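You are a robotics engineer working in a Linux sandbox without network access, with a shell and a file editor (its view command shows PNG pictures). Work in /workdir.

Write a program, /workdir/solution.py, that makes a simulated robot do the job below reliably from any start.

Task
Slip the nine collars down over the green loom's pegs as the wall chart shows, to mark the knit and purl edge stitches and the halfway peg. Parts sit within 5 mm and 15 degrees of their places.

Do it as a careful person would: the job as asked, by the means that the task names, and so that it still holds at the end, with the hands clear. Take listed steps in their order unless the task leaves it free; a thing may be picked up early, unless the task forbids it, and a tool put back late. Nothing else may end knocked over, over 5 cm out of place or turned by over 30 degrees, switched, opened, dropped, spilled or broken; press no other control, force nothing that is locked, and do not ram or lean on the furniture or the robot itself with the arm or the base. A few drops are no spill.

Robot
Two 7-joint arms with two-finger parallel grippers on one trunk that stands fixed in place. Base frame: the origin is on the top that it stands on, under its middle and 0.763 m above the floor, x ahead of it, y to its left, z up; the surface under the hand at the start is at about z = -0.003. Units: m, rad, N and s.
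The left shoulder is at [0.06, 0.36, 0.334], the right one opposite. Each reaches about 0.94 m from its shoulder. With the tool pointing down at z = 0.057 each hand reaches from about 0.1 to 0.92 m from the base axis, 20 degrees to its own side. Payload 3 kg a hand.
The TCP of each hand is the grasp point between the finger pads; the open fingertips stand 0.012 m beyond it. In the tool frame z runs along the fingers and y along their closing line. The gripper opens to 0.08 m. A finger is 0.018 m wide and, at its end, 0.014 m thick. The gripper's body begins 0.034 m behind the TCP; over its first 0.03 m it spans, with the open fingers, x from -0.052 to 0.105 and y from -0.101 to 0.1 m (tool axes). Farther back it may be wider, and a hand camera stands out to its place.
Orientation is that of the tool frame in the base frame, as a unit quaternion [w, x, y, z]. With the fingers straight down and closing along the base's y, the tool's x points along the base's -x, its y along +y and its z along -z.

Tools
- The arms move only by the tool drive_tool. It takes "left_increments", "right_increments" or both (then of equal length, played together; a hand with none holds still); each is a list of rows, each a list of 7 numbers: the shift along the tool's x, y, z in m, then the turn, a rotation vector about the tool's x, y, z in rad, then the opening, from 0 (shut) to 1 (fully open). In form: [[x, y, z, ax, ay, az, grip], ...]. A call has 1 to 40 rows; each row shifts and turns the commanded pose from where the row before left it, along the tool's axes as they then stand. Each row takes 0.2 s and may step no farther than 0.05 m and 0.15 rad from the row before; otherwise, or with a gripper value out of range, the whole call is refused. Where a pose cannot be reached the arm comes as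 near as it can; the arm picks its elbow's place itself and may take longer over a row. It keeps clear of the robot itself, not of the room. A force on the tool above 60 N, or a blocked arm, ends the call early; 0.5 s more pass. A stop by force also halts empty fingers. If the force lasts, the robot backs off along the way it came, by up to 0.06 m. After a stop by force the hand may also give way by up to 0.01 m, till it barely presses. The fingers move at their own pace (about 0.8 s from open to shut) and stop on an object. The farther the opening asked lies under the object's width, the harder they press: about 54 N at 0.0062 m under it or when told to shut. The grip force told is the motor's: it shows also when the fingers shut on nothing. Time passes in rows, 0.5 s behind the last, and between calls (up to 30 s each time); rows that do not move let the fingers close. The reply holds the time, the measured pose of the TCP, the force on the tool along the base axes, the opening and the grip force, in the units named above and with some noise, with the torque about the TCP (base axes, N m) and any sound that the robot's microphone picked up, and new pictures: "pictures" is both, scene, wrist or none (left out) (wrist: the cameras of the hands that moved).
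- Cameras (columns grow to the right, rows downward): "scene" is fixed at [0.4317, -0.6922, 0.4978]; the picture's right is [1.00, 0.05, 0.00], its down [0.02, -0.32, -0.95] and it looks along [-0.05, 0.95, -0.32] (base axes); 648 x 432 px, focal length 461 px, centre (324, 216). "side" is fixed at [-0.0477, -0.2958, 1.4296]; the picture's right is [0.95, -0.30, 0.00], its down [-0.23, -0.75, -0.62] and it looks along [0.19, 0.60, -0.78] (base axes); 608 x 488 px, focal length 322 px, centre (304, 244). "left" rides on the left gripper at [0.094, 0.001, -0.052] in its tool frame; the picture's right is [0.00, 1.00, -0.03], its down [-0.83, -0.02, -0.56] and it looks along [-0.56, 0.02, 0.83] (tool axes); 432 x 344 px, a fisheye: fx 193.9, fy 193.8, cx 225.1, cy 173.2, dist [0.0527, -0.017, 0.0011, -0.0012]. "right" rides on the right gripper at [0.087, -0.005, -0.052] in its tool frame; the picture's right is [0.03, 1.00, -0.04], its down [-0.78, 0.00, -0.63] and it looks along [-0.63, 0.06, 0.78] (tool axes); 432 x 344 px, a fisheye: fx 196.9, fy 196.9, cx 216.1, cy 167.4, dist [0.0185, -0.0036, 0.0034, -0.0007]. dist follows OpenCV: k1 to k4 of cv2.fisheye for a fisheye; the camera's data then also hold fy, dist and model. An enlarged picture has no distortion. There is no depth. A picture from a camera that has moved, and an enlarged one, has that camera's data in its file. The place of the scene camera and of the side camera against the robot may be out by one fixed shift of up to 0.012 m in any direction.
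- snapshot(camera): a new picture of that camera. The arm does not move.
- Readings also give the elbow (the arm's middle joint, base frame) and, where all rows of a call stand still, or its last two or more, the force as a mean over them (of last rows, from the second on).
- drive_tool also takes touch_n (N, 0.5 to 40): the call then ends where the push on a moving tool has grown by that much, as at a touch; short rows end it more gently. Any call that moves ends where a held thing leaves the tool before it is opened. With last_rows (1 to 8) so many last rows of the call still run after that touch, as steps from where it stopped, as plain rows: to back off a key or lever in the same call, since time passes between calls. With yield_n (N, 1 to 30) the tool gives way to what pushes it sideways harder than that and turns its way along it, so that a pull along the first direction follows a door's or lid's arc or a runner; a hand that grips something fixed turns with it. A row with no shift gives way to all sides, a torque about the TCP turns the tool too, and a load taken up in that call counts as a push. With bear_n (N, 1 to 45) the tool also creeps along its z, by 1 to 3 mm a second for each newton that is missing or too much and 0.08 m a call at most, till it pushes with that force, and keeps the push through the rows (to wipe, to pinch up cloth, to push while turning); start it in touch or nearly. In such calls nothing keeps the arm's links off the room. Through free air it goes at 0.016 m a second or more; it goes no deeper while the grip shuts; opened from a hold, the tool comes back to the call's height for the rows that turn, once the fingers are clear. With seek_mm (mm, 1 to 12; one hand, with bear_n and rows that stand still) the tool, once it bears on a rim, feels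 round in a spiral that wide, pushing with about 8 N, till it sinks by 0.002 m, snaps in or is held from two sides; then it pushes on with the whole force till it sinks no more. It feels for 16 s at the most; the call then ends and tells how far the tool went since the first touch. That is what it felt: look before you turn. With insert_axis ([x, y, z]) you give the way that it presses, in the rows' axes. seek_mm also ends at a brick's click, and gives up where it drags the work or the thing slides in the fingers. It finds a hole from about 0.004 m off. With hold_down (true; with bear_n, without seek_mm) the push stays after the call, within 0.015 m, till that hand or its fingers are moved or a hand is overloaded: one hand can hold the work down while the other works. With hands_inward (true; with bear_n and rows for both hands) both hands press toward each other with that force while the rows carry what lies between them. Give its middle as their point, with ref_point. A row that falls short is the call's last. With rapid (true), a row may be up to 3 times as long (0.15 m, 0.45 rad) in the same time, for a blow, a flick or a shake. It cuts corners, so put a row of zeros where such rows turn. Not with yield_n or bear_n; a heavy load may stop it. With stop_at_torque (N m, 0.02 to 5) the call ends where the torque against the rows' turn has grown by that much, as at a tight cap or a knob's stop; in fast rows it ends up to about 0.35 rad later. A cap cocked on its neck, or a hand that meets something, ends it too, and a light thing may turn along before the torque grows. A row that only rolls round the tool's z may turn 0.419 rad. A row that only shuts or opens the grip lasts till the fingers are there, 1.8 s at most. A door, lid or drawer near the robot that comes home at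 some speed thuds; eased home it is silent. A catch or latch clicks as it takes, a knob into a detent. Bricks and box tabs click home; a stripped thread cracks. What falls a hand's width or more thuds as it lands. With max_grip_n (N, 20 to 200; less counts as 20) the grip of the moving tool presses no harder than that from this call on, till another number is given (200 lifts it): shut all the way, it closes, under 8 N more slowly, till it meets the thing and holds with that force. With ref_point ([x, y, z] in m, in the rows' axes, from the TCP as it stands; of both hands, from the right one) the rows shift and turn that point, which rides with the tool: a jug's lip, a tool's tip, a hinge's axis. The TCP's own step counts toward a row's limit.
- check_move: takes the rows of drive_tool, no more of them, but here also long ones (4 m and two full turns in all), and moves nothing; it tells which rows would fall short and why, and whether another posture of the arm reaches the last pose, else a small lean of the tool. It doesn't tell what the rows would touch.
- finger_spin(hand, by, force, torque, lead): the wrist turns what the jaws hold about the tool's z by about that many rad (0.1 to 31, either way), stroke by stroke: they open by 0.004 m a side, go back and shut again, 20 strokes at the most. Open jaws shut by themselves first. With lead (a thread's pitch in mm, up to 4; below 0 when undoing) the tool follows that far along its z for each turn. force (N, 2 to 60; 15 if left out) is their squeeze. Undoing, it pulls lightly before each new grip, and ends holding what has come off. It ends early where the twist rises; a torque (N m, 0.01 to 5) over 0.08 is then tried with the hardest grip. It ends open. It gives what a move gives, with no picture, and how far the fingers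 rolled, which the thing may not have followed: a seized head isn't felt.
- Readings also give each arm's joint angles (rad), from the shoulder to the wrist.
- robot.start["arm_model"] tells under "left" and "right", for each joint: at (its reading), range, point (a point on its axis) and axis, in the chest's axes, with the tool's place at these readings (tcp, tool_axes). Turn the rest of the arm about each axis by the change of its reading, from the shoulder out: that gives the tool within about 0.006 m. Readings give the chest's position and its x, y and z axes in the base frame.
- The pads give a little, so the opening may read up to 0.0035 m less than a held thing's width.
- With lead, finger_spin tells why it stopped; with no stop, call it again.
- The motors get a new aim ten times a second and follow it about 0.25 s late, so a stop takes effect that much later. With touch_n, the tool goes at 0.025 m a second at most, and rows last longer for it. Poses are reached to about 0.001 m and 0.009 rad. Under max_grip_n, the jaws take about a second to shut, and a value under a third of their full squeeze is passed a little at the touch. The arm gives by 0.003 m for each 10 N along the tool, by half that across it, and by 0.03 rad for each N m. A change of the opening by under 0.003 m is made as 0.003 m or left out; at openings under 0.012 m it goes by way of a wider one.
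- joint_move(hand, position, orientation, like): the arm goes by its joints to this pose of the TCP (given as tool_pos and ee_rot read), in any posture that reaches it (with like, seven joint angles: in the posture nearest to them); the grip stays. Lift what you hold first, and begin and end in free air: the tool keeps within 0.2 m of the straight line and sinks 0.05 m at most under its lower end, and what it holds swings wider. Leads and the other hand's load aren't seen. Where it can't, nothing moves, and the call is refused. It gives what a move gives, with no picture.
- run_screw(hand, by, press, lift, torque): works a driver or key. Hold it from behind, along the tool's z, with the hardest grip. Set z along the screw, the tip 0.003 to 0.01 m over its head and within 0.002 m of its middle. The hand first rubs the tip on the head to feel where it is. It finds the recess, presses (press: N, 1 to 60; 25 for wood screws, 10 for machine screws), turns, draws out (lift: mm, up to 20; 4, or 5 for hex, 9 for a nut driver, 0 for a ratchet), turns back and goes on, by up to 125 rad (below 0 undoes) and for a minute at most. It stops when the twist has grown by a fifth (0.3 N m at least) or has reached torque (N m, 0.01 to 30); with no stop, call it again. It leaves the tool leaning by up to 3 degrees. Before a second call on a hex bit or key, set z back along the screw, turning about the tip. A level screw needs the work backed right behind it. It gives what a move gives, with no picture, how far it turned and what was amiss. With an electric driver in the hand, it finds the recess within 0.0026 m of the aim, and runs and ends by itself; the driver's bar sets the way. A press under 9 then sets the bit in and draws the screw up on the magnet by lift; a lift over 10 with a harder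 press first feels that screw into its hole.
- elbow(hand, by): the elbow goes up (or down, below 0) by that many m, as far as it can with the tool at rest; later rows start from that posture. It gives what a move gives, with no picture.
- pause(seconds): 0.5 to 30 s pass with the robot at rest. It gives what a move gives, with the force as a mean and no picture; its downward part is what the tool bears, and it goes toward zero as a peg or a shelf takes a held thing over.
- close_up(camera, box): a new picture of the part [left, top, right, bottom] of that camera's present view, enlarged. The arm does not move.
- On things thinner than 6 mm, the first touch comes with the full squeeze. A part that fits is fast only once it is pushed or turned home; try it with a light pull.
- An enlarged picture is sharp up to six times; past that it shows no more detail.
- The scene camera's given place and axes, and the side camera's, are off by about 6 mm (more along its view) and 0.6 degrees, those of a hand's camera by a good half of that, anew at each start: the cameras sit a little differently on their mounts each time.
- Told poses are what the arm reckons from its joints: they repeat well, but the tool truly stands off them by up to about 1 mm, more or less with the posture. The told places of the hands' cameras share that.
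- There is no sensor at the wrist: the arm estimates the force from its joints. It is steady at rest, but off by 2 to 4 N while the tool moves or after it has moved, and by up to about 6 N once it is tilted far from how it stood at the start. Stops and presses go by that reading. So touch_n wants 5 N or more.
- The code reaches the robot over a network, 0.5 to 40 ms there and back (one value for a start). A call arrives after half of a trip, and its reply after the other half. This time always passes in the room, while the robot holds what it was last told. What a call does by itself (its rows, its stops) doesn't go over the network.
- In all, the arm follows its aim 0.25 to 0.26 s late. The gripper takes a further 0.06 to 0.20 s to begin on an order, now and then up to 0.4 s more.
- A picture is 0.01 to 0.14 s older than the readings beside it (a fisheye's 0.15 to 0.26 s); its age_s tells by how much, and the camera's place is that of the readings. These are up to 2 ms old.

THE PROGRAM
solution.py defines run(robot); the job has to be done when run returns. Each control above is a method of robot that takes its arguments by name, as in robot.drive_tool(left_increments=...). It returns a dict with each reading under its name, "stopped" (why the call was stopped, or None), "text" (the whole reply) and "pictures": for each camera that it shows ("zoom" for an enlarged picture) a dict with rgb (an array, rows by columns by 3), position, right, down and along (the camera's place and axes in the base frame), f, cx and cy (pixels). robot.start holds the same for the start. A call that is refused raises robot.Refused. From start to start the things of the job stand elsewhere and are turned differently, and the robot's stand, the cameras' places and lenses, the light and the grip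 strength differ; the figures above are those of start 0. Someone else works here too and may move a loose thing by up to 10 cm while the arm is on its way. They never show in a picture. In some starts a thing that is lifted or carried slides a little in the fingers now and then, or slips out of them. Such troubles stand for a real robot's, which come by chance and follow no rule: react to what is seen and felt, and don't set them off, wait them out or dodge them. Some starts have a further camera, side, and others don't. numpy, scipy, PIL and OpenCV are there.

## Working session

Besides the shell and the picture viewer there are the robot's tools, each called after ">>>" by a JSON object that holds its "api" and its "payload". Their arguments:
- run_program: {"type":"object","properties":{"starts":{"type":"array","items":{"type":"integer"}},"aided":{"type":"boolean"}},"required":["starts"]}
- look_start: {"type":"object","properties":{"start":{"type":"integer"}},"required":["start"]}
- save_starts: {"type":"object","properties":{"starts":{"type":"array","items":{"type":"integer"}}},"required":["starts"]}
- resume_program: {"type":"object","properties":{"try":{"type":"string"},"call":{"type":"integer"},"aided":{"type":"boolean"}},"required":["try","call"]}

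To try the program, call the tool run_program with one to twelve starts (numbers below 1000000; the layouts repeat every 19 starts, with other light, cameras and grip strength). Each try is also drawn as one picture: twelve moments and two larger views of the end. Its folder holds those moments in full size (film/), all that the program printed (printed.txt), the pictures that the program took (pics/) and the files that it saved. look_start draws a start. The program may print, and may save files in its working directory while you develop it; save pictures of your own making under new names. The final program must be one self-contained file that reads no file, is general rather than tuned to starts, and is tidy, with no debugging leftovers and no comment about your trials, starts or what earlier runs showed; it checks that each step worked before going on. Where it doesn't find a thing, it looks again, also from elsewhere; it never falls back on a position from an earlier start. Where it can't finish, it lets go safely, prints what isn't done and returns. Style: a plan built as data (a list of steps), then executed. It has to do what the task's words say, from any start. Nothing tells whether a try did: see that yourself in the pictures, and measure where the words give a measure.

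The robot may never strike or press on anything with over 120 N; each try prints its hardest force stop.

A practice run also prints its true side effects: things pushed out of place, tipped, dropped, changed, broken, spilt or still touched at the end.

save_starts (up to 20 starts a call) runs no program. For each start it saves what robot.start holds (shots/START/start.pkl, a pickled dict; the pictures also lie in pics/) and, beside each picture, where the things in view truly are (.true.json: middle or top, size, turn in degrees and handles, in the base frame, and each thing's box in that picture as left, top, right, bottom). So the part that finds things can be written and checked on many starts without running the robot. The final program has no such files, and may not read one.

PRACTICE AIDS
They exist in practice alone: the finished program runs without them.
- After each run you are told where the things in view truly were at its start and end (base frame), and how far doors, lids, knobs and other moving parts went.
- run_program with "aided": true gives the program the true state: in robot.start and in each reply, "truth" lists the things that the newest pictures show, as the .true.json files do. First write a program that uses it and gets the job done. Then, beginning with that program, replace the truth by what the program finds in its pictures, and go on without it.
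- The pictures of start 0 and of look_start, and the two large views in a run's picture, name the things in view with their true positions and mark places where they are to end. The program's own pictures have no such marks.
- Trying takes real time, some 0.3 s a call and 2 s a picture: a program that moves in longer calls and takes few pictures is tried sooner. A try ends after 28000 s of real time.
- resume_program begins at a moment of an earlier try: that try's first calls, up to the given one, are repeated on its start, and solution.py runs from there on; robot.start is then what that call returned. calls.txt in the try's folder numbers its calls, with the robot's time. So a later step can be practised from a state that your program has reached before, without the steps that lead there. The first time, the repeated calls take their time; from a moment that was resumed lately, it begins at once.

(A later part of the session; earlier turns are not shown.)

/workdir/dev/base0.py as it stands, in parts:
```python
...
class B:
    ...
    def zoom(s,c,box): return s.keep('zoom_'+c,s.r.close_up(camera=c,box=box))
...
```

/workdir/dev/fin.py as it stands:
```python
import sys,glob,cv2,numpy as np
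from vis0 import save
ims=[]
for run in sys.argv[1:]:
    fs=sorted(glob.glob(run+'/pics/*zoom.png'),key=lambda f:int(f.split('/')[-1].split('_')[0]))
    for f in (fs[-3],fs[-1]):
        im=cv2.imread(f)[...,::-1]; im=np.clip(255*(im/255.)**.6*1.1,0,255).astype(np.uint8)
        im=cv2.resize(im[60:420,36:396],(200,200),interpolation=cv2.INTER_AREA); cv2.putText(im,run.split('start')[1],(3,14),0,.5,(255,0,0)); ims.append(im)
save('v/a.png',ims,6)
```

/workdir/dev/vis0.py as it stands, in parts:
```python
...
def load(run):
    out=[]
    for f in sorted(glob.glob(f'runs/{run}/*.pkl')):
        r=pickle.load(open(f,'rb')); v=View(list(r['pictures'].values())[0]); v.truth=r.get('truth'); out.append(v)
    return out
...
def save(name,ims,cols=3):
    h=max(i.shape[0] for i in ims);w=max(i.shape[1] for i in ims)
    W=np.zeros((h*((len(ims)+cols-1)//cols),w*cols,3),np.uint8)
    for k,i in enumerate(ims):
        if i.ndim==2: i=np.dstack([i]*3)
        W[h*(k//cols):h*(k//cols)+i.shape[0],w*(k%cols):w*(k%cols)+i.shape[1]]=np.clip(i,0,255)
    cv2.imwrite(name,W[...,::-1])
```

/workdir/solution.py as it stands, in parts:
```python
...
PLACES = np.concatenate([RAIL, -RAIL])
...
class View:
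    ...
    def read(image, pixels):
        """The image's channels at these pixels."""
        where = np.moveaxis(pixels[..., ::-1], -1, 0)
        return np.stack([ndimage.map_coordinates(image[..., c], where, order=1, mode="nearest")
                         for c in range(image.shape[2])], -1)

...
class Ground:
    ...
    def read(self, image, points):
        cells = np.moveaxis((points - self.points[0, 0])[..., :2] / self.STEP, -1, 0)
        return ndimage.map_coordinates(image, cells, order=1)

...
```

View /workdir/v/a.png

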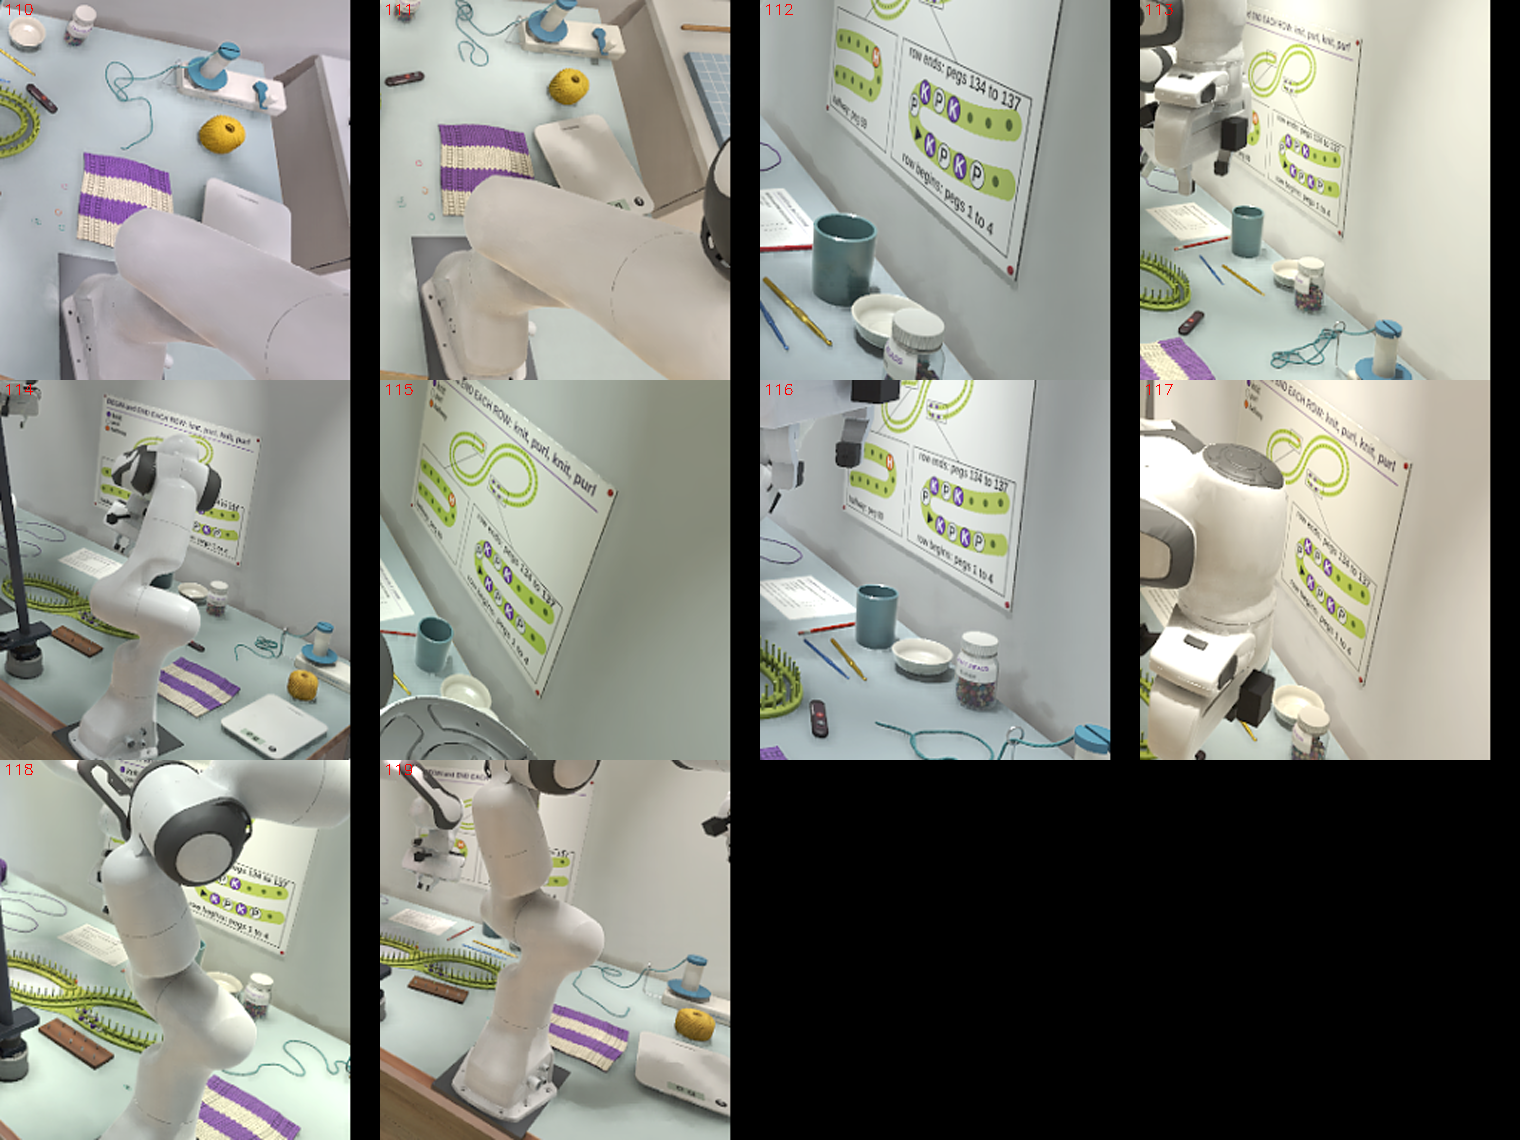

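>>> {"api": "run_program", "payload": {"starts": [120,121,122,123,124,125,126,127,128,129]}}

```text
start 120: the program ran to its end; ended at 446 s after 382 calls; force stops 0; side effects: none; picture: runs/049_start120/film.png
truly, at the start (base frame, m): serpentine knitting loom middle [0.328, 0.224, 0.013], turned -86.0 degrees; knit peg collar middle [0.143, -0.004, 0.001], turned -178.0 degrees; purl peg collar middle [0.191, 0.143, 0.012], turned -95.0 degrees; purl peg collar middle [0.168, 0.037, 0.012], turned 136.0 degrees; knit peg collar middle [0.199, 0.045, 0.012], turned -75.0 degrees; halfway peg collar middle [0.19, 0.085, 0.012], turned -129.0 degrees; bead jar lid middle [0.655, -0.05, 0.086], turned -53.0 degrees; crochet hook middle [0.571, 0.092, 0.001], turned -90.0 degrees; crochet hook middle [0.5, 0.109, 0.0], turned -88.0 degrees; hook pot middle [0.66, 0.195, 0.046], turned -87.0 degrees; notions dish middle [0.665, 0.07, 0.014], turned -85.0 degrees; lamp key middle [0.497, -0.053, 0.01], slid to -0.0 (shut 0.0, open 0.001); bead jar middle [0.655, -0.05, 0.044], turned -53.0 degrees; lamp remote middle [0.501, -0.05, 0.003], turned -149.0 degrees; spot key middle [0.478, -0.065, 0.01], slid to -0.0 (shut 0.0, open 0.001); pencil middle [0.561, 0.27, 0.001], turned -9.0 degrees
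truly, at the end (base frame, m): serpentine knitting loom middle [0.328, 0.224, 0.013], turned -86.0 degrees; knit peg collar middle [0.287, 0.125, 0.011], turned -121.0 degrees; purl peg collar middle [0.29, 0.109, 0.011], turned 101.0 degrees; knit peg collar middle [0.31, 0.14, 0.011], turned -127.0 degrees; purl peg collar middle [0.298, 0.183, 0.011], turned 48.0 degrees; knit peg collar middle [0.284, 0.157, 0.011], turned 93.0 degrees; purl peg collar middle [0.284, 0.141, 0.013], turned -177.0 degrees; knit peg collar middle [0.309, 0.172, 0.011], turned -84.0 degrees; purl peg collar middle [0.31, 0.156, 0.011], turned 99.0 degrees; halfway peg collar middle [0.373, 0.273, 0.011], turned -148.0 degrees; crochet hook middle [0.5, 0.109, 0.0], turned -88.0 degrees; crochet hook middle [0.571, 0.092, 0.001], turned -90.0 degrees; lamp key middle [0.497, -0.053, 0.01], slid to -0.0 (shut 0.0, open 0.001); lamp remote middle [0.501, -0.05, 0.003], turned -149.0 degrees; spot key middle [0.478, -0.065, 0.01], slid to -0.0 (shut 0.0, open 0.001); pencil middle [0.561, 0.27, 0.001], turned -9.0 degrees
truly, parts that move: lamp key slides from 0 (shut) to 1 (open) mm: -0 at the start, -0 to -0 on the way, -0 at the end; spot key slides from 0 (shut) to 1 (open) mm: -0 at the start, -0 to -0 on the way, -0 at the end; count key slides from 0 (shut) to 1 (open) mm: -0 at the start, -0 to -0 on the way, -0 at the end
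All nine collars are down on their pegs.

start 121: the program ran to its end; ended at 423 s after 375 calls; force stops 0; side effects: none; picture: runs/049_start121/film.png
truly, at the start (base frame, m): serpentine knitting loom middle [0.352, 0.186, 0.013], turned -87.0 degrees; knit peg collar middle [0.227, 0.13, 0.012], turned -97.0 degrees; purl peg collar middle [0.26, 0.031, 0.012], turned 153.0 degrees; knit peg collar middle [0.242, 0.016, 0.012], turned -95.0 degrees; purl peg collar middle [0.181, 0.125, 0.001], turned 98.0 degrees; knit peg collar middle [0.228, 0.043, 0.012], turned -179.0 degrees; purl peg collar middle [0.182, 0.151, 0.001], turned 32.0 degrees; knit peg collar middle [0.265, 0.091, 0.012], turned 155.0 degrees; purl peg collar middle [0.227, 0.097, 0.012], turned -146.0 degrees; halfway peg collar middle [0.236, 0.071, 0.012], turned -100.0 degrees; crochet hook middle [0.583, 0.057, 0.0], turned -86.0 degrees; bead jar lid middle [0.7, -0.075, 0.086], turned -95.0 degrees; crochet hook middle [0.617, 0.074, 0.001], turned -91.0 degrees; lamp remote middle [0.489, -0.127, 0.003], turned -96.0 degrees; bead jar middle [0.7, -0.075, 0.043], turned -95.0 degrees; notions dish middle [0.704, 0.028, 0.013], turned -118.0 degrees
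truly, at the end (base frame, m): serpentine knitting loom middle [0.353, 0.184, 0.013], turned -86.0 degrees; knit peg collar middle [0.332, 0.131, 0.011], turned -127.0 degrees; purl peg collar middle [0.306, 0.099, 0.013], turned -153.0 degrees; knit peg collar middle [0.309, 0.082, 0.011], turned 11.0 degrees; purl peg collar middle [0.333, 0.113, 0.011], turned -172.0 degrees; knit peg collar middle [0.306, 0.116, 0.011], turned -125.0 degrees; purl peg collar middle [0.311, 0.065, 0.011], turned 25.0 degrees; knit peg collar middle [0.333, 0.097, 0.011], turned -82.0 degrees; purl peg collar middle [0.32, 0.142, 0.011], turned -134.0 degrees; halfway peg collar middle [0.4, 0.234, 0.011], turned -35.0 degrees; crochet hook middle [0.583, 0.057, 0.0], turned -86.0 degrees; crochet hook middle [0.617, 0.074, 0.001], turned -91.0 degrees; collar stand middle [0.24, 0.075, 0.008], turned -84.0 degrees; pencil middle [0.65, 0.247, 0.001], turned 0.0 degrees; hook pot middle [0.712, 0.159, 0.046], turned -78.0 degrees; lamp remote middle [0.489, -0.127, 0.003], turned -96.0 degrees
truly, parts that move: lamp key slides from 0 (shut) to 1 (open) mm: -0 at the start, -0 to -0 on the way, -0 at the end; spot key slides from 0 (shut) to 1 (open) mm: -0 at the start, -0 to -0 on the way, -0 at the end; reset key slides from 0 (shut) to 1 (open) mm: -0 at the start, -0 to -0 on the way, -0 at the end; count key slides from 0 (shut) to 1 (open) mm: -0 at the start, -0 to -0 on the way, -0 at the end
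All nine collars are down on their pegs.

start 122: the program ran to its end; ended at 431 s after 381 calls; force stops 0; side effects: none; picture: runs/049_start122/film.png
truly, at the start (base frame, m): serpentine knitting loom middle [0.38, 0.098, 0.007], turned -91.0 degrees; knit peg collar middle [0.206, -0.039, 0.006], turned 169.0 degrees; purl peg collar middle [0.203, -0.004, 0.006], turned 9.0 degrees; knit peg collar middle [0.162, -0.11, -0.006], turned -164.0 degrees; purl peg collar middle [0.222, 0.011, 0.006], turned 106.0 degrees; knit peg collar middle [0.164, 0.019, -0.006], turned -83.0 degrees; purl peg collar middle [0.165, -0.073, -0.006], turned 84.0 degrees; knit peg collar middle [0.213, -0.082, 0.006], turned 40.0 degrees; purl peg collar middle [0.23, -0.107, 0.006], turned -89.0 degrees; halfway peg collar middle [0.186, 0.038, 0.006], turned -66.0 degrees; bead jar lid middle [0.653, -0.223, 0.079], turned -95.0 degrees; bead jar middle [0.653, -0.223, 0.037], turned -95.0 degrees; lamp key middle [0.48, -0.23, 0.003], slid to -0.0 (shut 0.0, open 0.001); spot key middle [0.463, -0.244, 0.003], slid to -0.0 (shut 0.0, open 0.001); lamp remote middle [0.483, -0.227, -0.004], turned -142.0 degrees; leftover yarn middle [0.603, -0.368, 0.009]
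truly, at the end (base frame, m): serpentine knitting loom middle [0.382, 0.098, 0.007], turned -91.0 degrees; knit peg collar middle [0.328, 0.033, 0.005], turned 92.0 degrees; purl peg collar middle [0.355, 0.028, 0.005], turned -89.0 degrees; knit peg collar middle [0.328, -0.002, 0.005], turned 143.0 degrees; purl peg collar middle [0.329, -0.019, 0.005], turned 138.0 degrees; knit peg collar middle [0.355, 0.046, 0.005], turned 29.0 degrees; purl peg collar middle [0.345, 0.058, 0.005], turned 46.0 degrees; knit peg collar middle [0.355, 0.011, 0.005], turned -24.0 degrees; purl peg collar middle [0.327, 0.015, 0.007], turned -88.0 degrees; crochet hook middle [0.545, -0.05, -0.007], turned -86.0 degrees; pencil middle [0.652, 0.071, -0.006], turned 17.0 degrees; pattern sheet middle [0.637, 0.236, -0.01], its own corners [[0.558, 0.337, -0.01], [0.569, 0.128, -0.009], [0.717, 0.135, -0.01], [0.705, 0.345, -0.01]], 100% lying open; crochet hook middle [0.609, -0.054, -0.006], turned -87.0 degrees; hook pot middle [0.674, 0.001, 0.038], turned -77.0 degrees; collar stand middle [0.207, -0.037, 0.001], turned -89.0 degrees; loom hook middle [0.271, 0.421, -0.004], turned 41.0 degrees
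truly, parts that move: lamp key slides from 0 (shut) to 1 (open) mm: -0 at the start, -0 to -0 on the way, -0 at the end; spot key slides from 0 (shut) to 1 (open) mm: -0 at the start, -0 to -0 on the way, -0 at the end
All nine collars are down on their pegs.

start 123: the program ran to its end; ended at 479 s after 417 calls; force stops 0; side effects: none; picture: runs/049_start123/film.png
truly, at the start (base frame, m): serpentine knitting loom middle [0.335, 0.245, 0.009], turned -81.0 degrees; knit peg collar middle [0.201, 0.142, 0.008], turned -64.0 degrees; purl peg collar middle [0.254, 0.071, 0.008], turned 17.0 degrees; knit peg collar middle [0.232, 0.145, 0.008], turned 128.0 degrees; purl peg collar middle [0.207, 0.054, 0.008], turned 156.0 degrees; knit peg collar middle [0.216, 0.079, 0.008], turned 124.0 degrees; purl peg collar middle [0.247, 0.105, 0.008], turned 112.0 degrees; knit peg collar middle [0.191, 0.198, 0.008], turned 121.0 degrees; purl peg collar middle [0.161, 0.162, -0.003], turned -78.0 degrees; halfway peg collar middle [0.19, 0.115, 0.008], turned 48.0 degrees; bead jar lid middle [0.719, 0.003, 0.08], turned -82.0 degrees; lamp key middle [0.472, -0.054, 0.004], slid to -0.0 (shut 0.0, open 0.001); lamp remote middle [0.475, -0.05, -0.003], turned -132.0 degrees; bead jar middle [0.719, 0.003, 0.037], turned -82.0 degrees; spot key middle [0.458, -0.07, 0.004], slid to -0.0 (shut 0.0, open 0.001); crochet hook middle [0.569, 0.191, -0.006], turned -82.0 degrees
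truly, at the end (base frame, m): serpentine knitting loom middle [0.335, 0.244, 0.009], turned -81.0 degrees; knit peg collar middle [0.297, 0.126, 0.007], turned -42.0 degrees; purl peg collar middle [0.293, 0.145, 0.009], turned 15.0 degrees; knit peg collar middle [0.291, 0.163, 0.007], turned 159.0 degrees; purl peg collar middle [0.32, 0.164, 0.007], turned -149.0 degrees; knit peg collar middle [0.317, 0.182, 0.007], turned 123.0 degrees; purl peg collar middle [0.302, 0.108, 0.007], turned 116.0 degrees; knit peg collar middle [0.324, 0.145, 0.007], turned 133.0 degrees; purl peg collar middle [0.304, 0.193, 0.007], turned 53.0 degrees; halfway peg collar middle [0.382, 0.304, 0.007], turned 78.0 degrees; crochet hook middle [0.569, 0.191, -0.006], turned -82.0 degrees; lamp key middle [0.472, -0.054, 0.004], slid to -0.0 (shut 0.0, open 0.001); lamp remote middle [0.475, -0.05, -0.003], turned -132.0 degrees; crochet hook middle [0.623, 0.176, -0.005], turned -92.0 degrees; collar stand middle [0.22, 0.125, 0.003], turned -77.0 degrees; pencil middle [0.598, 0.315, -0.005], turned 11.0 degrees
truly, parts that move: lamp key slides from 0 (shut) to 1 (open) mm: -0 at the start, -0 to -0 on the way, -0 at the end; spot key slides from 0 (shut) to 1 (open) mm: -0 at the start, -0 to -0 on the way, -0 at the end
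All nine collars are down on their pegs.

start 124: the program ran to its end; ended at 3042 s after 2406 calls; force stops 0; side effects: none; picture: runs/049_start124/film.png
truly, at the start (base frame, m): serpentine knitting loom middle [0.364, 0.027, 0.014], turned -79.0 degrees; purl peg collar middle [0.262, -0.168, 0.013], turned -39.0 degrees; halfway peg collar middle [0.284, -0.153, 0.013], turned 8.0 degrees; hook pot middle [0.727, 0.073, 0.047], turned -116.0 degrees; pencil middle [0.616, 0.105, -0.001], turned 21.0 degrees; crochet hook middle [0.555, -0.005, -0.002], turned -61.0 degrees; knitted swatch middle [0.402, -0.44, 0.0], its own corners [[0.282, -0.368, 0.0], [0.322, -0.55, 0.001], [0.515, -0.509, 0.0], [0.475, -0.326, 0.0]], 100% lying open; pattern sheet middle [0.61, 0.249, -0.004], its own corners [[0.511, 0.33, -0.004], [0.567, 0.128, -0.004], [0.71, 0.167, -0.004], [0.653, 0.37, -0.004]], 100% lying open; crochet hook middle [0.66, -0.095, 0.0], turned -101.0 degrees; leftover yarn middle [0.685, -0.372, 0.014]; yarn cake middle [0.649, -0.591, 0.025], turned 157.0 degrees; notions dish middle [0.769, -0.092, 0.011], turned -88.0 degrees; ring stitch marker middle [0.357, -0.317, -0.004], turned -35.0 degrees; ring stitch marker middle [0.33, -0.311, -0.004], turned -28.0 degrees; winder spindle middle [0.784, -0.527, 0.076], turned to 0.0 degrees (shut 0.0, open 360.0); yarn scale middle [0.411, -0.655, 0.004], turned -87.0 degrees
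truly, at the end (base frame, m): serpentine knitting loom middle [0.342, 0.059, 0.014], turned -80.0 degrees; knit peg collar middle [0.299, -0.022, 0.011], turned 107.0 degrees; purl peg collar middle [0.31, -0.078, 0.012], turned 33.0 degrees; knit peg collar middle [0.331, -0.04, 0.012], turned 108.0 degrees; purl peg collar middle [0.301, -0.041, 0.014], turned 47.0 degrees; knit peg collar middle [0.325, -0.003, 0.011], turned 146.0 degrees; purl peg collar middle [0.328, -0.022, 0.011], turned 24.0 degrees; knit peg collar middle [0.305, -0.059, 0.012], turned 5.0 degrees; purl peg collar middle [0.311, 0.008, 0.011], turned -43.0 degrees; crochet hook middle [0.555, -0.005, -0.002], turned -61.0 degrees; pencil middle [0.616, 0.105, -0.001], turned 21.0 degrees; pattern sheet middle [0.61, 0.249, -0.004], its own corners [[0.511, 0.33, -0.004], [0.567, 0.128, -0.004], [0.71, 0.167, -0.004], [0.653, 0.37, -0.004]], 100% lying open; hook pot middle [0.727, 0.073, 0.047], turned -116.0 degrees; collar stand middle [0.258, -0.094, 0.008], turned -84.0 degrees; crochet hook middle [0.66, -0.095, 0.0], turned -101.0 degrees; loom hook middle [0.214, 0.353, 0.001], turned 41.0 degrees
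truly, parts that move: winder spindle turns from 0 (shut) to 360 (open) degrees: 0 at the start, 0 to 0 on the way, 0 at the end; lamp key slides from 0 (shut) to 1 (open) mm: -0 at the start, -0 to -0 on the way, -0 at the end; spot key slides from 0 (shut) to 1 (open) mm: -0 at the start, -0 to -0 on the way, -0 at the end; yarn scale tare button slides from 0 (shut) to 2 (open) mm: -0 at the start, -0 to -0 on the way, -0 at the end; count key slides from 0 (shut) to 1 (open) mm: -0 at the start, -0 to -0 on the way, -0 at the end
Setback (halfway collar on peg 69): the collar slipped in the fingers
Setback (halfway collar on peg 69): the loom had to be moved away from the collar
Setback (halfway collar on peg 69): the loom had to be moved away from the collar
Setback (halfway collar on peg 69): the loom had to be moved away from the collar
Setback (halfway collar on peg 69): something lies where the loom was to go
Setback (halfway collar on peg 69): something lies where the loom was to go
Setback (halfway collar on peg 69): the loom had to be moved away from the collar
Setback (halfway collar on peg 69): something lies where the loom was to go
Setback (halfway collar on peg 69): the loom had to be moved away from the collar
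Setback (halfway collar on peg 69): something lies where the loom was to go
Setback (halfway collar on peg 69): something lies where the loom was to go
Setback (halfway collar on peg 69): something lies where the loom was to go
Setback (loom back in its place): something lies where the loom was to go
Setback (loom back in its place): something lies where the loom was to go
Setback (loom back in its place): something lies where the loom was to go
Setback (loom back in its place): something lies where the loom was to go
Not done: halfway collar on peg 69; loom back in its place

start 125: the program ran to its end; ended at 508 s after 435 calls; force stops 0; side effects: none; picture: runs/049_start125/film.png
truly, at the start (base frame, m): serpentine knitting loom middle [0.348, 0.147, 0.013], turned -88.0 degrees; bead jar lid middle [0.685, -0.145, 0.085], turned -138.0 degrees; pattern sheet middle [0.633, 0.33, -0.004], its own corners [[0.548, 0.426, -0.004], [0.571, 0.217, -0.004], [0.718, 0.234, -0.004], [0.695, 0.443, -0.004]], 100% lying open; bead jar middle [0.685, -0.145, 0.042], turned -138.0 degrees; crochet hook middle [0.637, 0.007, 0.0], turned -82.0 degrees; notions dish middle [0.718, -0.017, 0.013], turned -88.0 degrees; crochet hook middle [0.576, 0.041, -0.001], turned -83.0 degrees; pencil middle [0.639, 0.202, 0.0], turned 3.0 degrees; hook pot middle [0.69, 0.117, 0.047], turned -83.0 degrees; lamp key middle [0.447, -0.199, 0.009], slid to -0.0 (shut 0.0, open 0.001); lamp remote middle [0.446, -0.194, 0.002], turned -85.0 degrees; spot key middle [0.449, -0.221, 0.009], slid to -0.0 (shut 0.0, open 0.001); leftover yarn middle [0.654, -0.303, 0.014]; loom hook middle [0.253, 0.508, 0.001], turned 18.0 degrees; row counter middle [0.28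, 0.612, 0.003], turned -141.0 degrees
truly, at the end (base frame, m): serpentine knitting loom middle [0.349, 0.146, 0.013], turned -88.0 degrees; knit peg collar middle [0.325, 0.09, 0.011], turned 67.0 degrees; purl peg collar middle [0.326, 0.071, 0.011], turned 159.0 degrees; knit peg collar middle [0.325, 0.054, 0.011], turned 3.0 degrees; purl peg collar middle [0.302, 0.021, 0.011], turned 24.0 degrees; knit peg collar middle [0.297, 0.075, 0.011], turned 91.0 degrees; purl peg collar middle [0.313, 0.102, 0.011], turned 47.0 degrees; knit peg collar middle [0.299, 0.038, 0.011], turned -39.0 degrees; purl peg collar middle [0.297, 0.056, 0.013], turned -83.0 degrees; crochet hook middle [0.576, 0.041, -0.001], turned -83.0 degrees; pencil middle [0.639, 0.202, 0.0], turned 3.0 degrees; hook pot middle [0.69, 0.117, 0.047], turned -83.0 degrees; crochet hook middle [0.637, 0.007, 0.0], turned -82.0 degrees; collar stand middle [0.212, 0.017, 0.007], turned -89.0 degrees; pattern sheet middle [0.633, 0.33, -0.004], its own corners [[0.548, 0.426, -0.004], [0.571, 0.217, -0.004], [0.718, 0.234, -0.004], [0.695, 0.443, -0.004]], 100% lying open; notions dish middle [0.718, -0.017, 0.013], turned -88.0 degrees
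truly, parts that move: lamp key slides from 0 (shut) to 1 (open) mm: -0 at the start, -0 to -0 on the way, -0 at the end; spot key slides from 0 (shut) to 1 (open) mm: -0 at the start, -0 to -0 on the way, -0 at the end; count key slides from 0 (shut) to 1 (open) mm: -0 at the start, -0 to -0 on the way, -0 at the end
Setback (knit collar on peg 134): the collar has moved between the fingers
All nine collars are down on their pegs.

start 126: the program ran to its end; ended at 491 s after 446 calls; force stops 0; side effects: none; picture: runs/049_start126/film.png
truly, at the start (base frame, m): serpentine knitting loom middle [0.351, 0.044, 0.016], turned -93.0 degrees; knit peg collar middle [0.248, -0.12, 0.015], turned 42.0 degrees; purl peg collar middle [0.246, -0.036, 0.015], turned -135.0 degrees; bead jar lid middle [0.692, -0.275, 0.088], turned -54.0 degrees; bead jar middle [0.692, -0.275, 0.046], turned -54.0 degrees; crochet hook middle [0.568, -0.106, 0.002], turned -97.0 degrees; crochet hook middle [0.603, -0.096, 0.003], turned -97.0 degrees; lamp key middle [0.446, -0.307, 0.012], slid to -0.0 (shut 0.0, open 0.001); notions dish middle [0.725, -0.159, 0.015], turned -139.0 degrees; lamp remote middle [0.446, -0.302, 0.005], turned -96.0 degrees; hook pot middle [0.684, -0.027, 0.047], turned -95.0 degrees; spot key middle [0.444, -0.329, 0.012], slid to -0.0 (shut 0.0, open 0.001); leftover yarn middle [0.622, -0.434, 0.018]; pattern sheet middle [0.651, 0.2, -0.001], its own corners [[0.575, 0.303, -0.001], [0.579, 0.093, -0.001], [0.727, 0.097, -0.001], [0.723, 0.307, -0.001]], 100% lying open; pencil middle [0.661, 0.048, 0.003], turned -3.0 degrees; ring stitch marker middle [0.284, -0.268, 0.0], turned -89.0 degrees
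truly, at the end (base frame, m): serpentine knitting loom middle [0.352, 0.046, 0.016], turned -93.0 degrees; knit peg collar middle [0.295, -0.054, 0.014], turned 49.0 degrees; purl peg collar middle [0.323, -0.024, 0.014], turned -27.0 degrees; knit peg collar middle [0.324, -0.006, 0.014], turned 95.0 degrees; purl peg collar middle [0.294, -0.035, 0.016], turned -155.0 degrees; knit peg collar middle [0.323, -0.041, 0.014], turned -142.0 degrees; purl peg collar middle [0.313, 0.006, 0.014], turned 154.0 degrees; knit peg collar middle [0.296, -0.019, 0.014], turned -134.0 degrees; purl peg collar middle [0.296, -0.071, 0.014], turned 172.0 degrees; pencil middle [0.661, 0.048, 0.003], turned -3.0 degrees; pattern sheet middle [0.651, 0.2, -0.001], its own corners [[0.575, 0.303, -0.001], [0.579, 0.093, -0.001], [0.727, 0.097, -0.001], [0.723, 0.307, -0.001]], 100% lying open; crochet hook middle [0.568, -0.106, 0.002], turned -97.0 degrees; hook pot middle [0.684, -0.027, 0.047], turned -95.0 degrees; crochet hook middle [0.603, -0.096, 0.003], turned -97.0 degrees; collar stand middle [0.223, -0.057, 0.01], turned -87.0 degrees; loom hook middle [0.297, 0.407, 0.005], turned -21.0 degrees
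truly, parts that move: lamp key slides from 0 (shut) to 1 (open) mm: -0 at the start, -0 to -0 on the way, -0 at the end; spot key slides from 0 (shut) to 1 (open) mm: -0 at the start, -0 to -0 on the way, -0 at the end; count key slides from 0 (shut) to 1 (open) mm: -0 at the start, -0 to -0 on the way, -0 at the end
Setback (purl collar on peg 2): the collar has moved between the fingers
All nine collars are down on their pegs.

start 127: the program ran to its end; ended at 391 s after 373 calls; force stops 0; side effects: none; picture: runs/049_start127/film.png
truly, at the start (base frame, m): serpentine knitting loom middle [0.394, 0.033, 0.012], turned -97.0 degrees; knit peg collar middle [0.236, 0.013, 0.01], turned 81.0 degrees; purl peg collar middle [0.276, -0.025, 0.01], turned -48.0 degrees; knit peg collar middle [0.241, -0.037, 0.01], turned -169.0 degrees; purl peg collar middle [0.261, -0.052, 0.01], turned 55.0 degrees; knit peg collar middle [0.254, -0.116, 0.01], turned -80.0 degrees; purl peg collar middle [0.214, -0.056, 0.01], turned -176.0 degrees; knit peg collar middle [0.22, -0.138, 0.01], turned 34.0 degrees; purl peg collar middle [0.229, -0.086, 0.01], turned -23.0 degrees; halfway peg collar middle [0.258, -0.084, 0.01], turned 157.0 degrees; bead jar lid middle [0.683, -0.318, 0.083], turned -137.0 degrees; spot key middle [0.475, -0.294, 0.007], slid to -0.0 (shut 0.0, open 0.001); lamp key middle [0.492, -0.28, 0.007], slid to -0.0 (shut 0.0, open 0.001); lamp remote middle [0.495, -0.276, 0.0], turned -139.0 degrees; bead jar middle [0.683, -0.318, 0.041], turned -137.0 degrees; leftover yarn middle [0.646, -0.469, 0.013]
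truly, at the end (base frame, m): serpentine knitting loom middle [0.394, 0.033, 0.012], turned -98.0 degrees; knit peg collar middle [0.327, -0.063, 0.009], turned 97.0 degrees; purl peg collar middle [0.326, -0.081, 0.009], turned -83.0 degrees; knit peg collar middle [0.361, -0.018, 0.009], turned 151.0 degrees; purl peg collar middle [0.329, -0.045, 0.011], turned 46.0 degrees; knit peg collar middle [0.332, -0.027, 0.009], turned -90.0 degrees; purl peg collar middle [0.359, -0.035, 0.009], turned 130.0 degrees; knit peg collar middle [0.356, -0.052, 0.009], turned 44.0 degrees; purl peg collar middle [0.351, -0.004, 0.009], turned 35.0 degrees; pencil middle [0.688, 0.012, -0.002], turned -1.0 degrees; collar stand middle [0.243, -0.066, 0.006], turned -97.0 degrees; crochet hook middle [0.59, -0.114, -0.003], turned -101.0 degrees; pattern sheet middle [0.707, 0.165, -0.006], its own corners [[0.639, 0.274, -0.006], [0.627, 0.064, -0.006], [0.774, 0.055, -0.006], [0.787, 0.265, -0.006]], 100% lying open; loom hook middle [0.353, 0.397, 0.0], turned -25.0 degrees; crochet hook middle [0.637, -0.149, -0.002], turned -101.0 degrees; hook pot middle [0.743, -0.058, 0.043], turned -94.0 degrees
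truly, parts that move: spot key slides from 0 (shut) to 1 (open) mm: -0 at the start, -0 to -0 on the way, -0 at the end; lamp key slides from 0 (shut) to 1 (open) mm: -0 at the start, -0 to -0 on the way, -0 at the end; reset key slides from 0 (shut) to 1 (open) mm: -0 at the start, -0 to -0 on the way, -0 at the end
All nine collars are down on their pegs.

start 128: the program ran to its end; ended at 435 s after 376 calls; force stops 0; side effects: none; picture: runs/049_start128/film.png
truly, at the start (base frame, m): serpentine knitting loom middle [0.434, 0.25, 0.015], turned -103.0 degrees; knit peg collar middle [0.231, 0.163, 0.002], turned 83.0 degrees; purl peg collar middle [0.297, 0.121, 0.013], turned -53.0 degrees; knit peg collar middle [0.31, 0.177, 0.013], turned -31.0 degrees; purl peg collar middle [0.321, 0.219, 0.013], turned 22.0 degrees; knit peg collar middle [0.269, 0.125, 0.013], turned -136.0 degrees; purl peg collar middle [0.23, 0.087, 0.002], turned 8.0 degrees; knit peg collar middle [0.282, 0.219, 0.013], turned 171.0 degrees; purl peg collar middle [0.249, 0.233, 0.002], turned 128.0 degrees; halfway peg collar middle [0.276, 0.19, 0.013], turned -180.0 degrees; crochet hook middle [0.617, 0.079, 0.002], turned -99.0 degrees; lamp remote middle [0.522, -0.095, 0.005], turned -167.0 degrees; crochet hook middle [0.656, 0.066, 0.003], turned -107.0 degrees; bead jar lid middle [0.695, -0.136, 0.088], turned -105.0 degrees; collar stand middle [0.291, 0.187, 0.009], turned -100.0 degrees; ring stitch marker middle [0.289, -0.052, -0.001], turned -59.0 degrees
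truly, at the end (base frame, m): serpentine knitting loom middle [0.433, 0.248, 0.015], turned -103.0 degrees; knit peg collar middle [0.364, 0.166, 0.013], turned 179.0 degrees; purl peg collar middle [0.362, 0.15, 0.013], turned -74.0 degrees; knit peg collar middle [0.398, 0.205, 0.012], turned 26.0 degrees; purl peg collar middle [0.391, 0.218, 0.012], turned 50.0 degrees; knit peg collar middle [0.39, 0.173, 0.013], turned -149.0 degrees; purl peg collar middle [0.366, 0.183, 0.014], turned 38.0 degrees; knit peg collar middle [0.37, 0.199, 0.013], turned -148.0 degrees; purl peg collar middle [0.395, 0.189, 0.012], turned -140.0 degrees; halfway peg collar middle [0.491, 0.281, 0.012], turned 149.0 degrees; collar stand middle [0.291, 0.188, 0.009], turned -100.0 degrees; crochet hook middle [0.617, 0.079, 0.002], turned -99.0 degrees; crochet hook middle [0.656, 0.066, 0.003], turned -107.0 degrees; lamp remote middle [0.522, -0.095, 0.005], turned -167.0 degrees; pencil middle [0.714, 0.213, 0.002], turned -3.0 degrees; hook pot middle [0.75, 0.115, 0.048], turned -97.0 degrees
truly, parts that move: spot key slides from 0 (shut) to 1 (open) mm: -0 at the start, -0 to -0 on the way, -0 at the end; lamp key slides from 0 (shut) to 1 (open) mm: -0 at the start, -0 to -0 on the way, -0 at the end; winder crank turns from 0 (shut) to 360 (open) degrees: 0 at the start, 0 to 0 on the way, 0 at the end
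All nine collars are down on their pegs.

start 129: the program ran to its end; ended at 422 s after 389 calls; force stops 0; side effects: none; picture: runs/049_start129/film.png
truly, at the start (base frame, m): serpentine knitting loom middle [0.41, 0.062, 0.016], turned -100.0 degrees; bead jar lid middle [0.71, -0.309, 0.087], turned -87.0 degrees; pattern sheet middle [0.698, 0.18, -0.002], its own corners [[0.63, 0.289, -0.002], [0.618, 0.079, -0.001], [0.766, 0.071, -0.002], [0.777, 0.281, -0.002]], 100% lying open; bead jar middle [0.71, -0.309, 0.045], turned -87.0 degrees; pencil middle [0.694, 0.021, 0.002], turned 16.0 degrees; notions dish middle [0.693, -0.179, 0.014], turned -68.0 degrees; lamp key middle [0.51, -0.228, 0.011], slid to -0.0 (shut 0.0, open 0.001); spot key middle [0.495, -0.244, 0.011], slid to -0.0 (shut 0.0, open 0.001); lamp remote middle [0.513, -0.224, 0.004], turned -133.0 degrees; crochet hook middle [0.619, -0.152, 0.002], turned -125.0 degrees; leftover yarn middle [0.566, -0.459, 0.017]; hook pot middle [0.721, -0.062, 0.049], turned -128.0 degrees; crochet hook middle [0.561, -0.076, 0.001], turned -100.0 degrees; loom hook middle [0.349, 0.399, 0.003], turned 32.0 degrees; winder spindle middle [0.614, -0.611, 0.079], turned to 0.0 degrees (shut 0.0, open 360.0)
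truly, at the end (base frame, m): serpentine knitting loom middle [0.413, 0.061, 0.016], turned -99.0 degrees; knit peg collar middle [0.344, -0.033, 0.013], turned -89.0 degrees; purl peg collar middle [0.342, -0.051, 0.013], turned 127.0 degrees; knit peg collar middle [0.349, 0.002, 0.013], turned -7.0 degrees; purl peg collar middle [0.369, 0.026, 0.013], turned 80.0 degrees; knit peg collar middle [0.379, 0.012, 0.013], turned -97.0 degrees; purl peg collar middle [0.345, -0.015, 0.015], turned -4.0 degrees; knit peg collar middle [0.373, -0.024, 0.013], turned 64.0 degrees; purl peg collar middle [0.376, -0.006, 0.013], turned -142.0 degrees; crochet hook middle [0.561, -0.076, 0.001], turned -100.0 degrees; collar stand middle [0.249, -0.048, 0.01], turned -102.0 degrees; pattern sheet middle [0.698, 0.18, -0.002], its own corners [[0.63, 0.289, -0.002], [0.618, 0.079, -0.001], [0.766, 0.071, -0.002], [0.777, 0.281, -0.002]], 100% lying open; pencil middle [0.694, 0.021, 0.002], turned 16.0 degrees; loom hook middle [0.349, 0.399, 0.003], turned 32.0 degrees; hook pot middle [0.721, -0.062, 0.049], turned -128.0 degrees; crochet hook middle [0.619, -0.152, 0.002], turned -125.0 degrees
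truly, parts that move: lamp key slides from 0 (shut) to 1 (open) mm: -0 at the start, -0 to -0 on the way, -0 at the end; spot key slides from 0 (shut) to 1 (open) mm: -0 at the start, -0 to -0 on the way, -0 at the end; winder spindle turns from 0 (shut) to 360 (open) degrees: 0 at the start, 0 to 0 on the way, 0 at the end
All nine collars are down on their pegs.
```

```bash
cd /workdir; cp -r src src_v3; cp solution.py solution_v3.py; python3 dev/fin.py runs/049*; cp v/a.png v/b.png; python3 - <<'EOF'
import glob,cv2,numpy as np,sys,json
sys.path.insert(0,'dev')
from vis0 import save
fs=sorted(glob.glob('runs/049_start124/pics/*zoom.png'),key=lambda f:int(f.split('/')[-1].split('_')[0]))
print(len(fs), open(fs[5][:-3]+'json').read()[:400])
out=[]
for f in fs:
    im=cv2.imread(f)[...,::-1]; t=np.log(cv2.GaussianBlur(im.astype(np.float32),(0,0),1)+15)
    r=t[...,0]-t[...,1]; b=t[...,2]-t[...,1]; m=((r>.5)&(r-b>.9)).astype(np.uint8)
    n,lab,st,c=cv2.connectedComponentsWithStats(m)
    if n<2: continue
    k=1+st[1:,4].argmax()
    if not 60<st[k,4]<6000: continue
    j=json.load(open(f[:-3]+'json')); u=c[k]
    d=np.array(j['along'])+np.array(j['right'])*(u[0]-j['cx'])/j['f']+np.array(j['down'])*(u[1]-j['cy'])/j['f']
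    p=np.array(j['position']); p=p+d*(0.006-p[2])/d[2]
    if p[0]>.3: out.append((f,u,p))
print(' '.join(f"{f.split('/')[-1][:-9]}({p[0]*1e3:.0f},{p[1]*1e3:.0f})" for f,u,p in out))
ims=[]
for f,u,p in [out[i] for i in np.linspace(0,len(out)-1,12).astype(int)]:
    im=cv2.imread(f)[...,::-1]; im=np.clip(255*(im/255.)**.6*1.1,0,255).astype(np.uint8); u=u.astype(int)
    im=cv2.copyMakeBorder(im,130,130,130,130,0)[u[1]:u[1]+260,u[0]:u[0]+260].copy(); cv2.putText(im,f.split('/')[-1][:-9],(3,14),0,.5,(255,0,0)); ims.append(im)
save('v/a.png',ims,4)
EOF
```

```text
463 {"position": [0.2862, -0.0489, 0.1335], "right": [0.7372, 0.6752, 0.0262], "down": [0.5502, -0.6223, 0.5567], "along": [0.3922, -0.396, -0.8303], "f": 401.4, "cx": 126.3, "cy": 320.6, "age_s": 0.239}
417(371,23) 426(376,25) 430(373,26) 434(375,25) 437(374,22) 441(372,23) 450(373,20) 454(376,27) 458(375,25) 461(374,22) 465(377,22) 469(375,22) 472(375,25) 500(376,28) 518(588,90) 522(601,106) 565(401,59) 568(400,58) 588(400,51) 592(401,52) 596(400,52) 599(403,51) 611(399,50) 615(400,52) 618(403,51) 623(400,55) 627(402,50) 631(400,52) 634(402,52) 662(401,55) 666(403,52) 669(400,52) 692(409,50) 696(576,97) 748(371,17) 761(376,24) 765(374,23) 769(373,25) 772(374,21) 784(372,22) 788(374,27) 793(376,22) 817(374,28) 834(609,109) 845(371,17) 876(401,63) 879(402,63) 899(401,50) 903(402,51) 938(380,32) 941(381,31) 952(379,25) 955(386,22) 959(383,22) 963(377,19) 971(381,19) 975(380,22) 978(383,20) 986(382,20) 990(384,21) 993(381,22) 1052(620,103) 1056(633,119) 1100(382,27) 1114(376,19) 1122(381,20) 1126(380,20) 1130(379,20) 1133(381,22) 1137(377,19) 1145(378,18) 1150(380,23) 1154(382,19) 1158(379,19) 1161(382,22) 1187(380,25) 1204(588,91) 1208(582,99) 1262(375,9) 1266(374,19) 1274(380,20) 1278(380,20) 1282(380,21) 1285(379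,18) 1289(374,19) 1297(377,17) 1301(379,23) 1305(381,18) 1331(379,24) 1347(576,86) 1351(602,106) 1393(384,25) 1396(385,26) 1415(386,17) 1419(385,17) 1423(384,17) 1426(387,17) 1438(383,15) 1442(385,20) 1446(387,16) 1451(386,17) 1454(384,17) 1502(621,103) 1560(381,9) 1572(385,15) 1576(385,15) 1583(381,9) 1621(374,12) 1625(378,17) 1628(377,19) 1640(376,17) 1644(378,17) 1647(377,20) 1651(378,21) 1655(380,18) 1659(378,17) 1662(378,20) 1687(378,23) 1703(577,85) 1707(609,109) 1718(374,12) 1751(363,69) 1763(360,53) 1771(365,55) 1775(364,57) 1779(364,59) 1782(367,57) 1786(364,57) 1790(360,54) 1798(362,55) 1802(363,61) 1806(366,55) 1810(367,57) 1813(364,58) 1840(365,59) 1864(636,120) 1910(364,63) 1929(363,56) 1934(363,56) 1938(361,55) 1941(363,58) 1953(360,54) 1957(362,59) 1961(365,54) 1965(361,55) 1968(363,58) 1995(363,58) 2013(582,99) 2068(358,45) 2072(358,53) 2080(362,56) 2084(362,56) 2088(361,58) 2091(361,54) 2095(358,54) 2103(359,54) 2107(361,59) 2111(364,54) 2137(362,58) 2154(603,107) 2197(362,61) 2200(362,62) 2211(359,53) 2219(362,56) 2223(362,56) 2273(355,49) 2285(359,55) 2292(355,49) 2324(360,66) 2328(358,66) 2339(356,54) 2347(359,57) 2389(359,64) 2408(359,56) 2462(354,54) 2470(359,56)
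```

View /workdir/v/a.png

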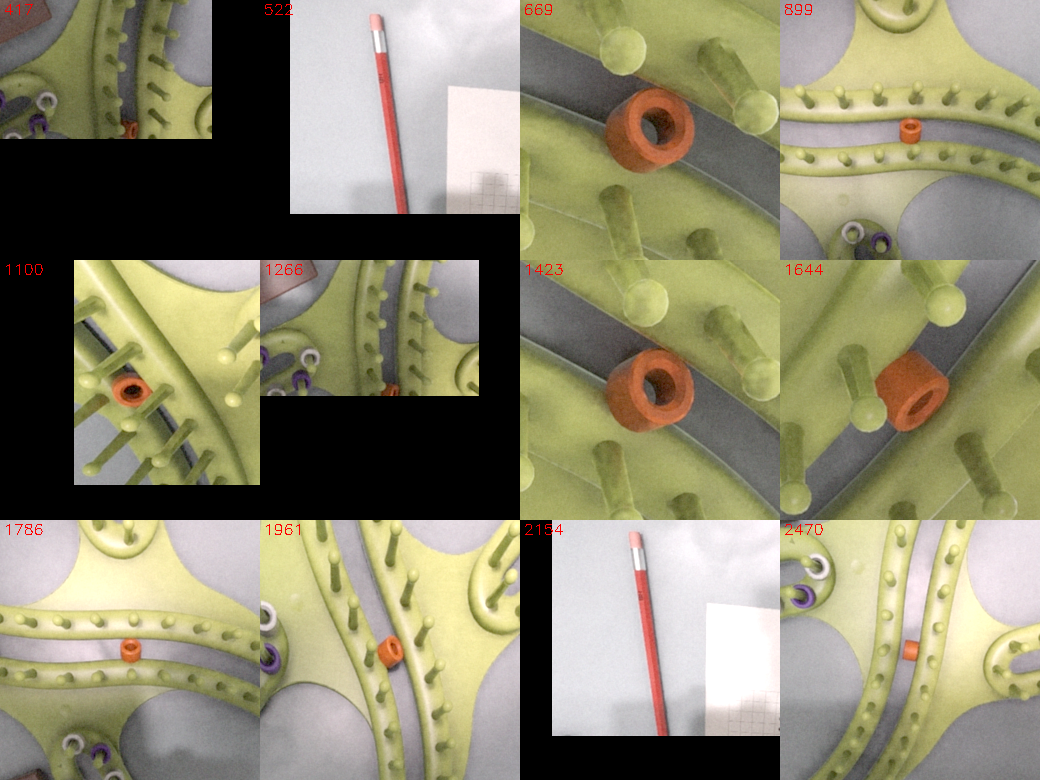

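View /workdir/v/b.png

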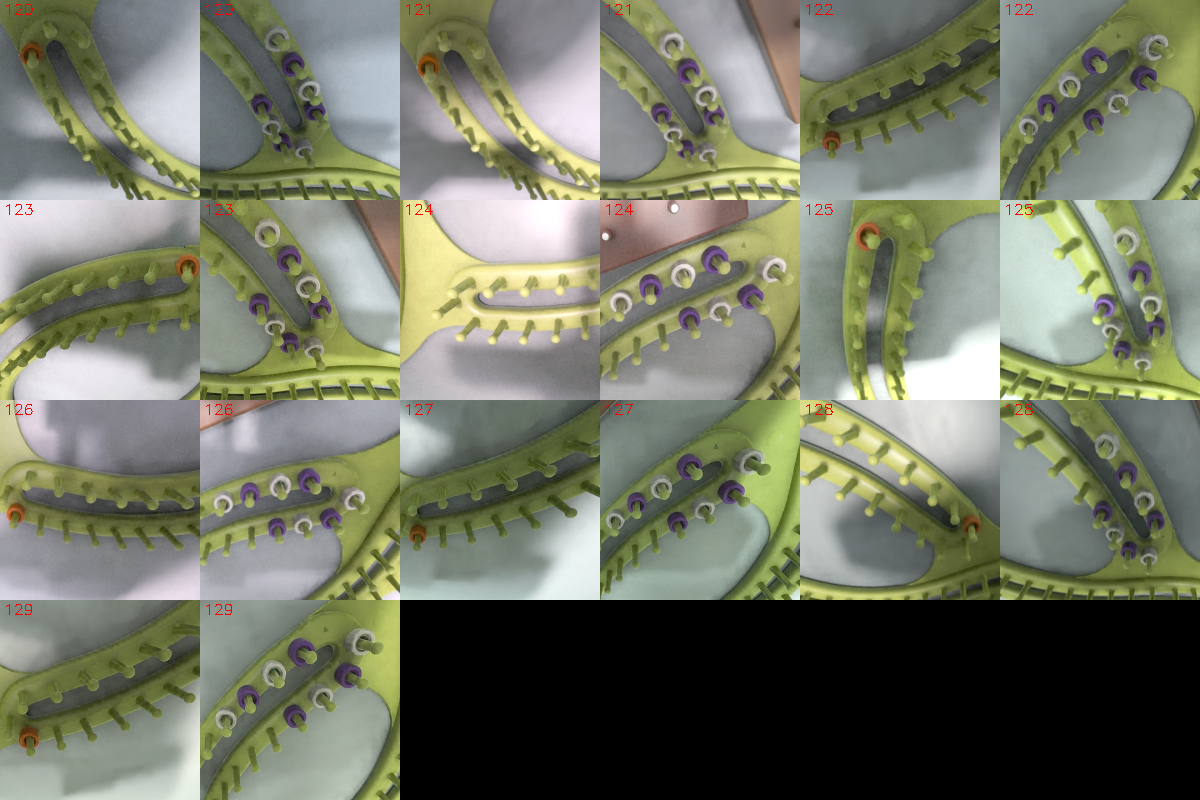

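```bash
cd /workdir; cmp solution.py solution_v3.py && echo same; sed -n 325,352p runs/049_start124/calls.txt | tr '\n' ';' | cut -c1-900; echo; python3 - <<'EOF'
import sys; sys.path.insert(0,'dev')
from lib import *
A=PLACES[:68]; B=PLACES[69:137]; Bd=np.concatenate([np.linspace(a,b,20) for a,b in zip(B,B[1:])])
print((KDTree(Bd).query(A)[0]*1000).round(1)[::2])
EOF
```

```text
same
325 352.1 s drive_tool;326 353.2 s pause;327 353.2 s close_up;328 356.1 s drive_tool;329 357.2 s pause;330 361.3 s drive_tool;331 362.4 s pause;332 363.7 s drive_tool;333 364.9 s pause;334 366.1 s pause;335 367.2 s drive_tool;336 368.4 s pause;337 368.4 s close_up;338 370.9 s drive_tool;339 372.1 s pause;340 373.3 s pause;341 374.5 s pause;342 375.7 s pause;343 376.9 s pause;344 378.1 s pause;345 379.3 s pause;346 380.5 s pause;347 381.7 s pause;348 382.9 s pause;349 382.9 s check_move;350 384.4 s drive_tool;351 385.6 s pause;352 390.9 s drive_tool;

[26.1 28.  27.6 28.2 28.4 28.6 29.2 29.  28.1 27.  26.  25.4 25.8 26.4 26.7 27.4 27.4 27.8 27.5 27.4 27.4 26.8 26.9 26.2 25.6 25.2 25.3 27.5 28.6 28.3 28.3 27.7 27.2
 27.5]
```

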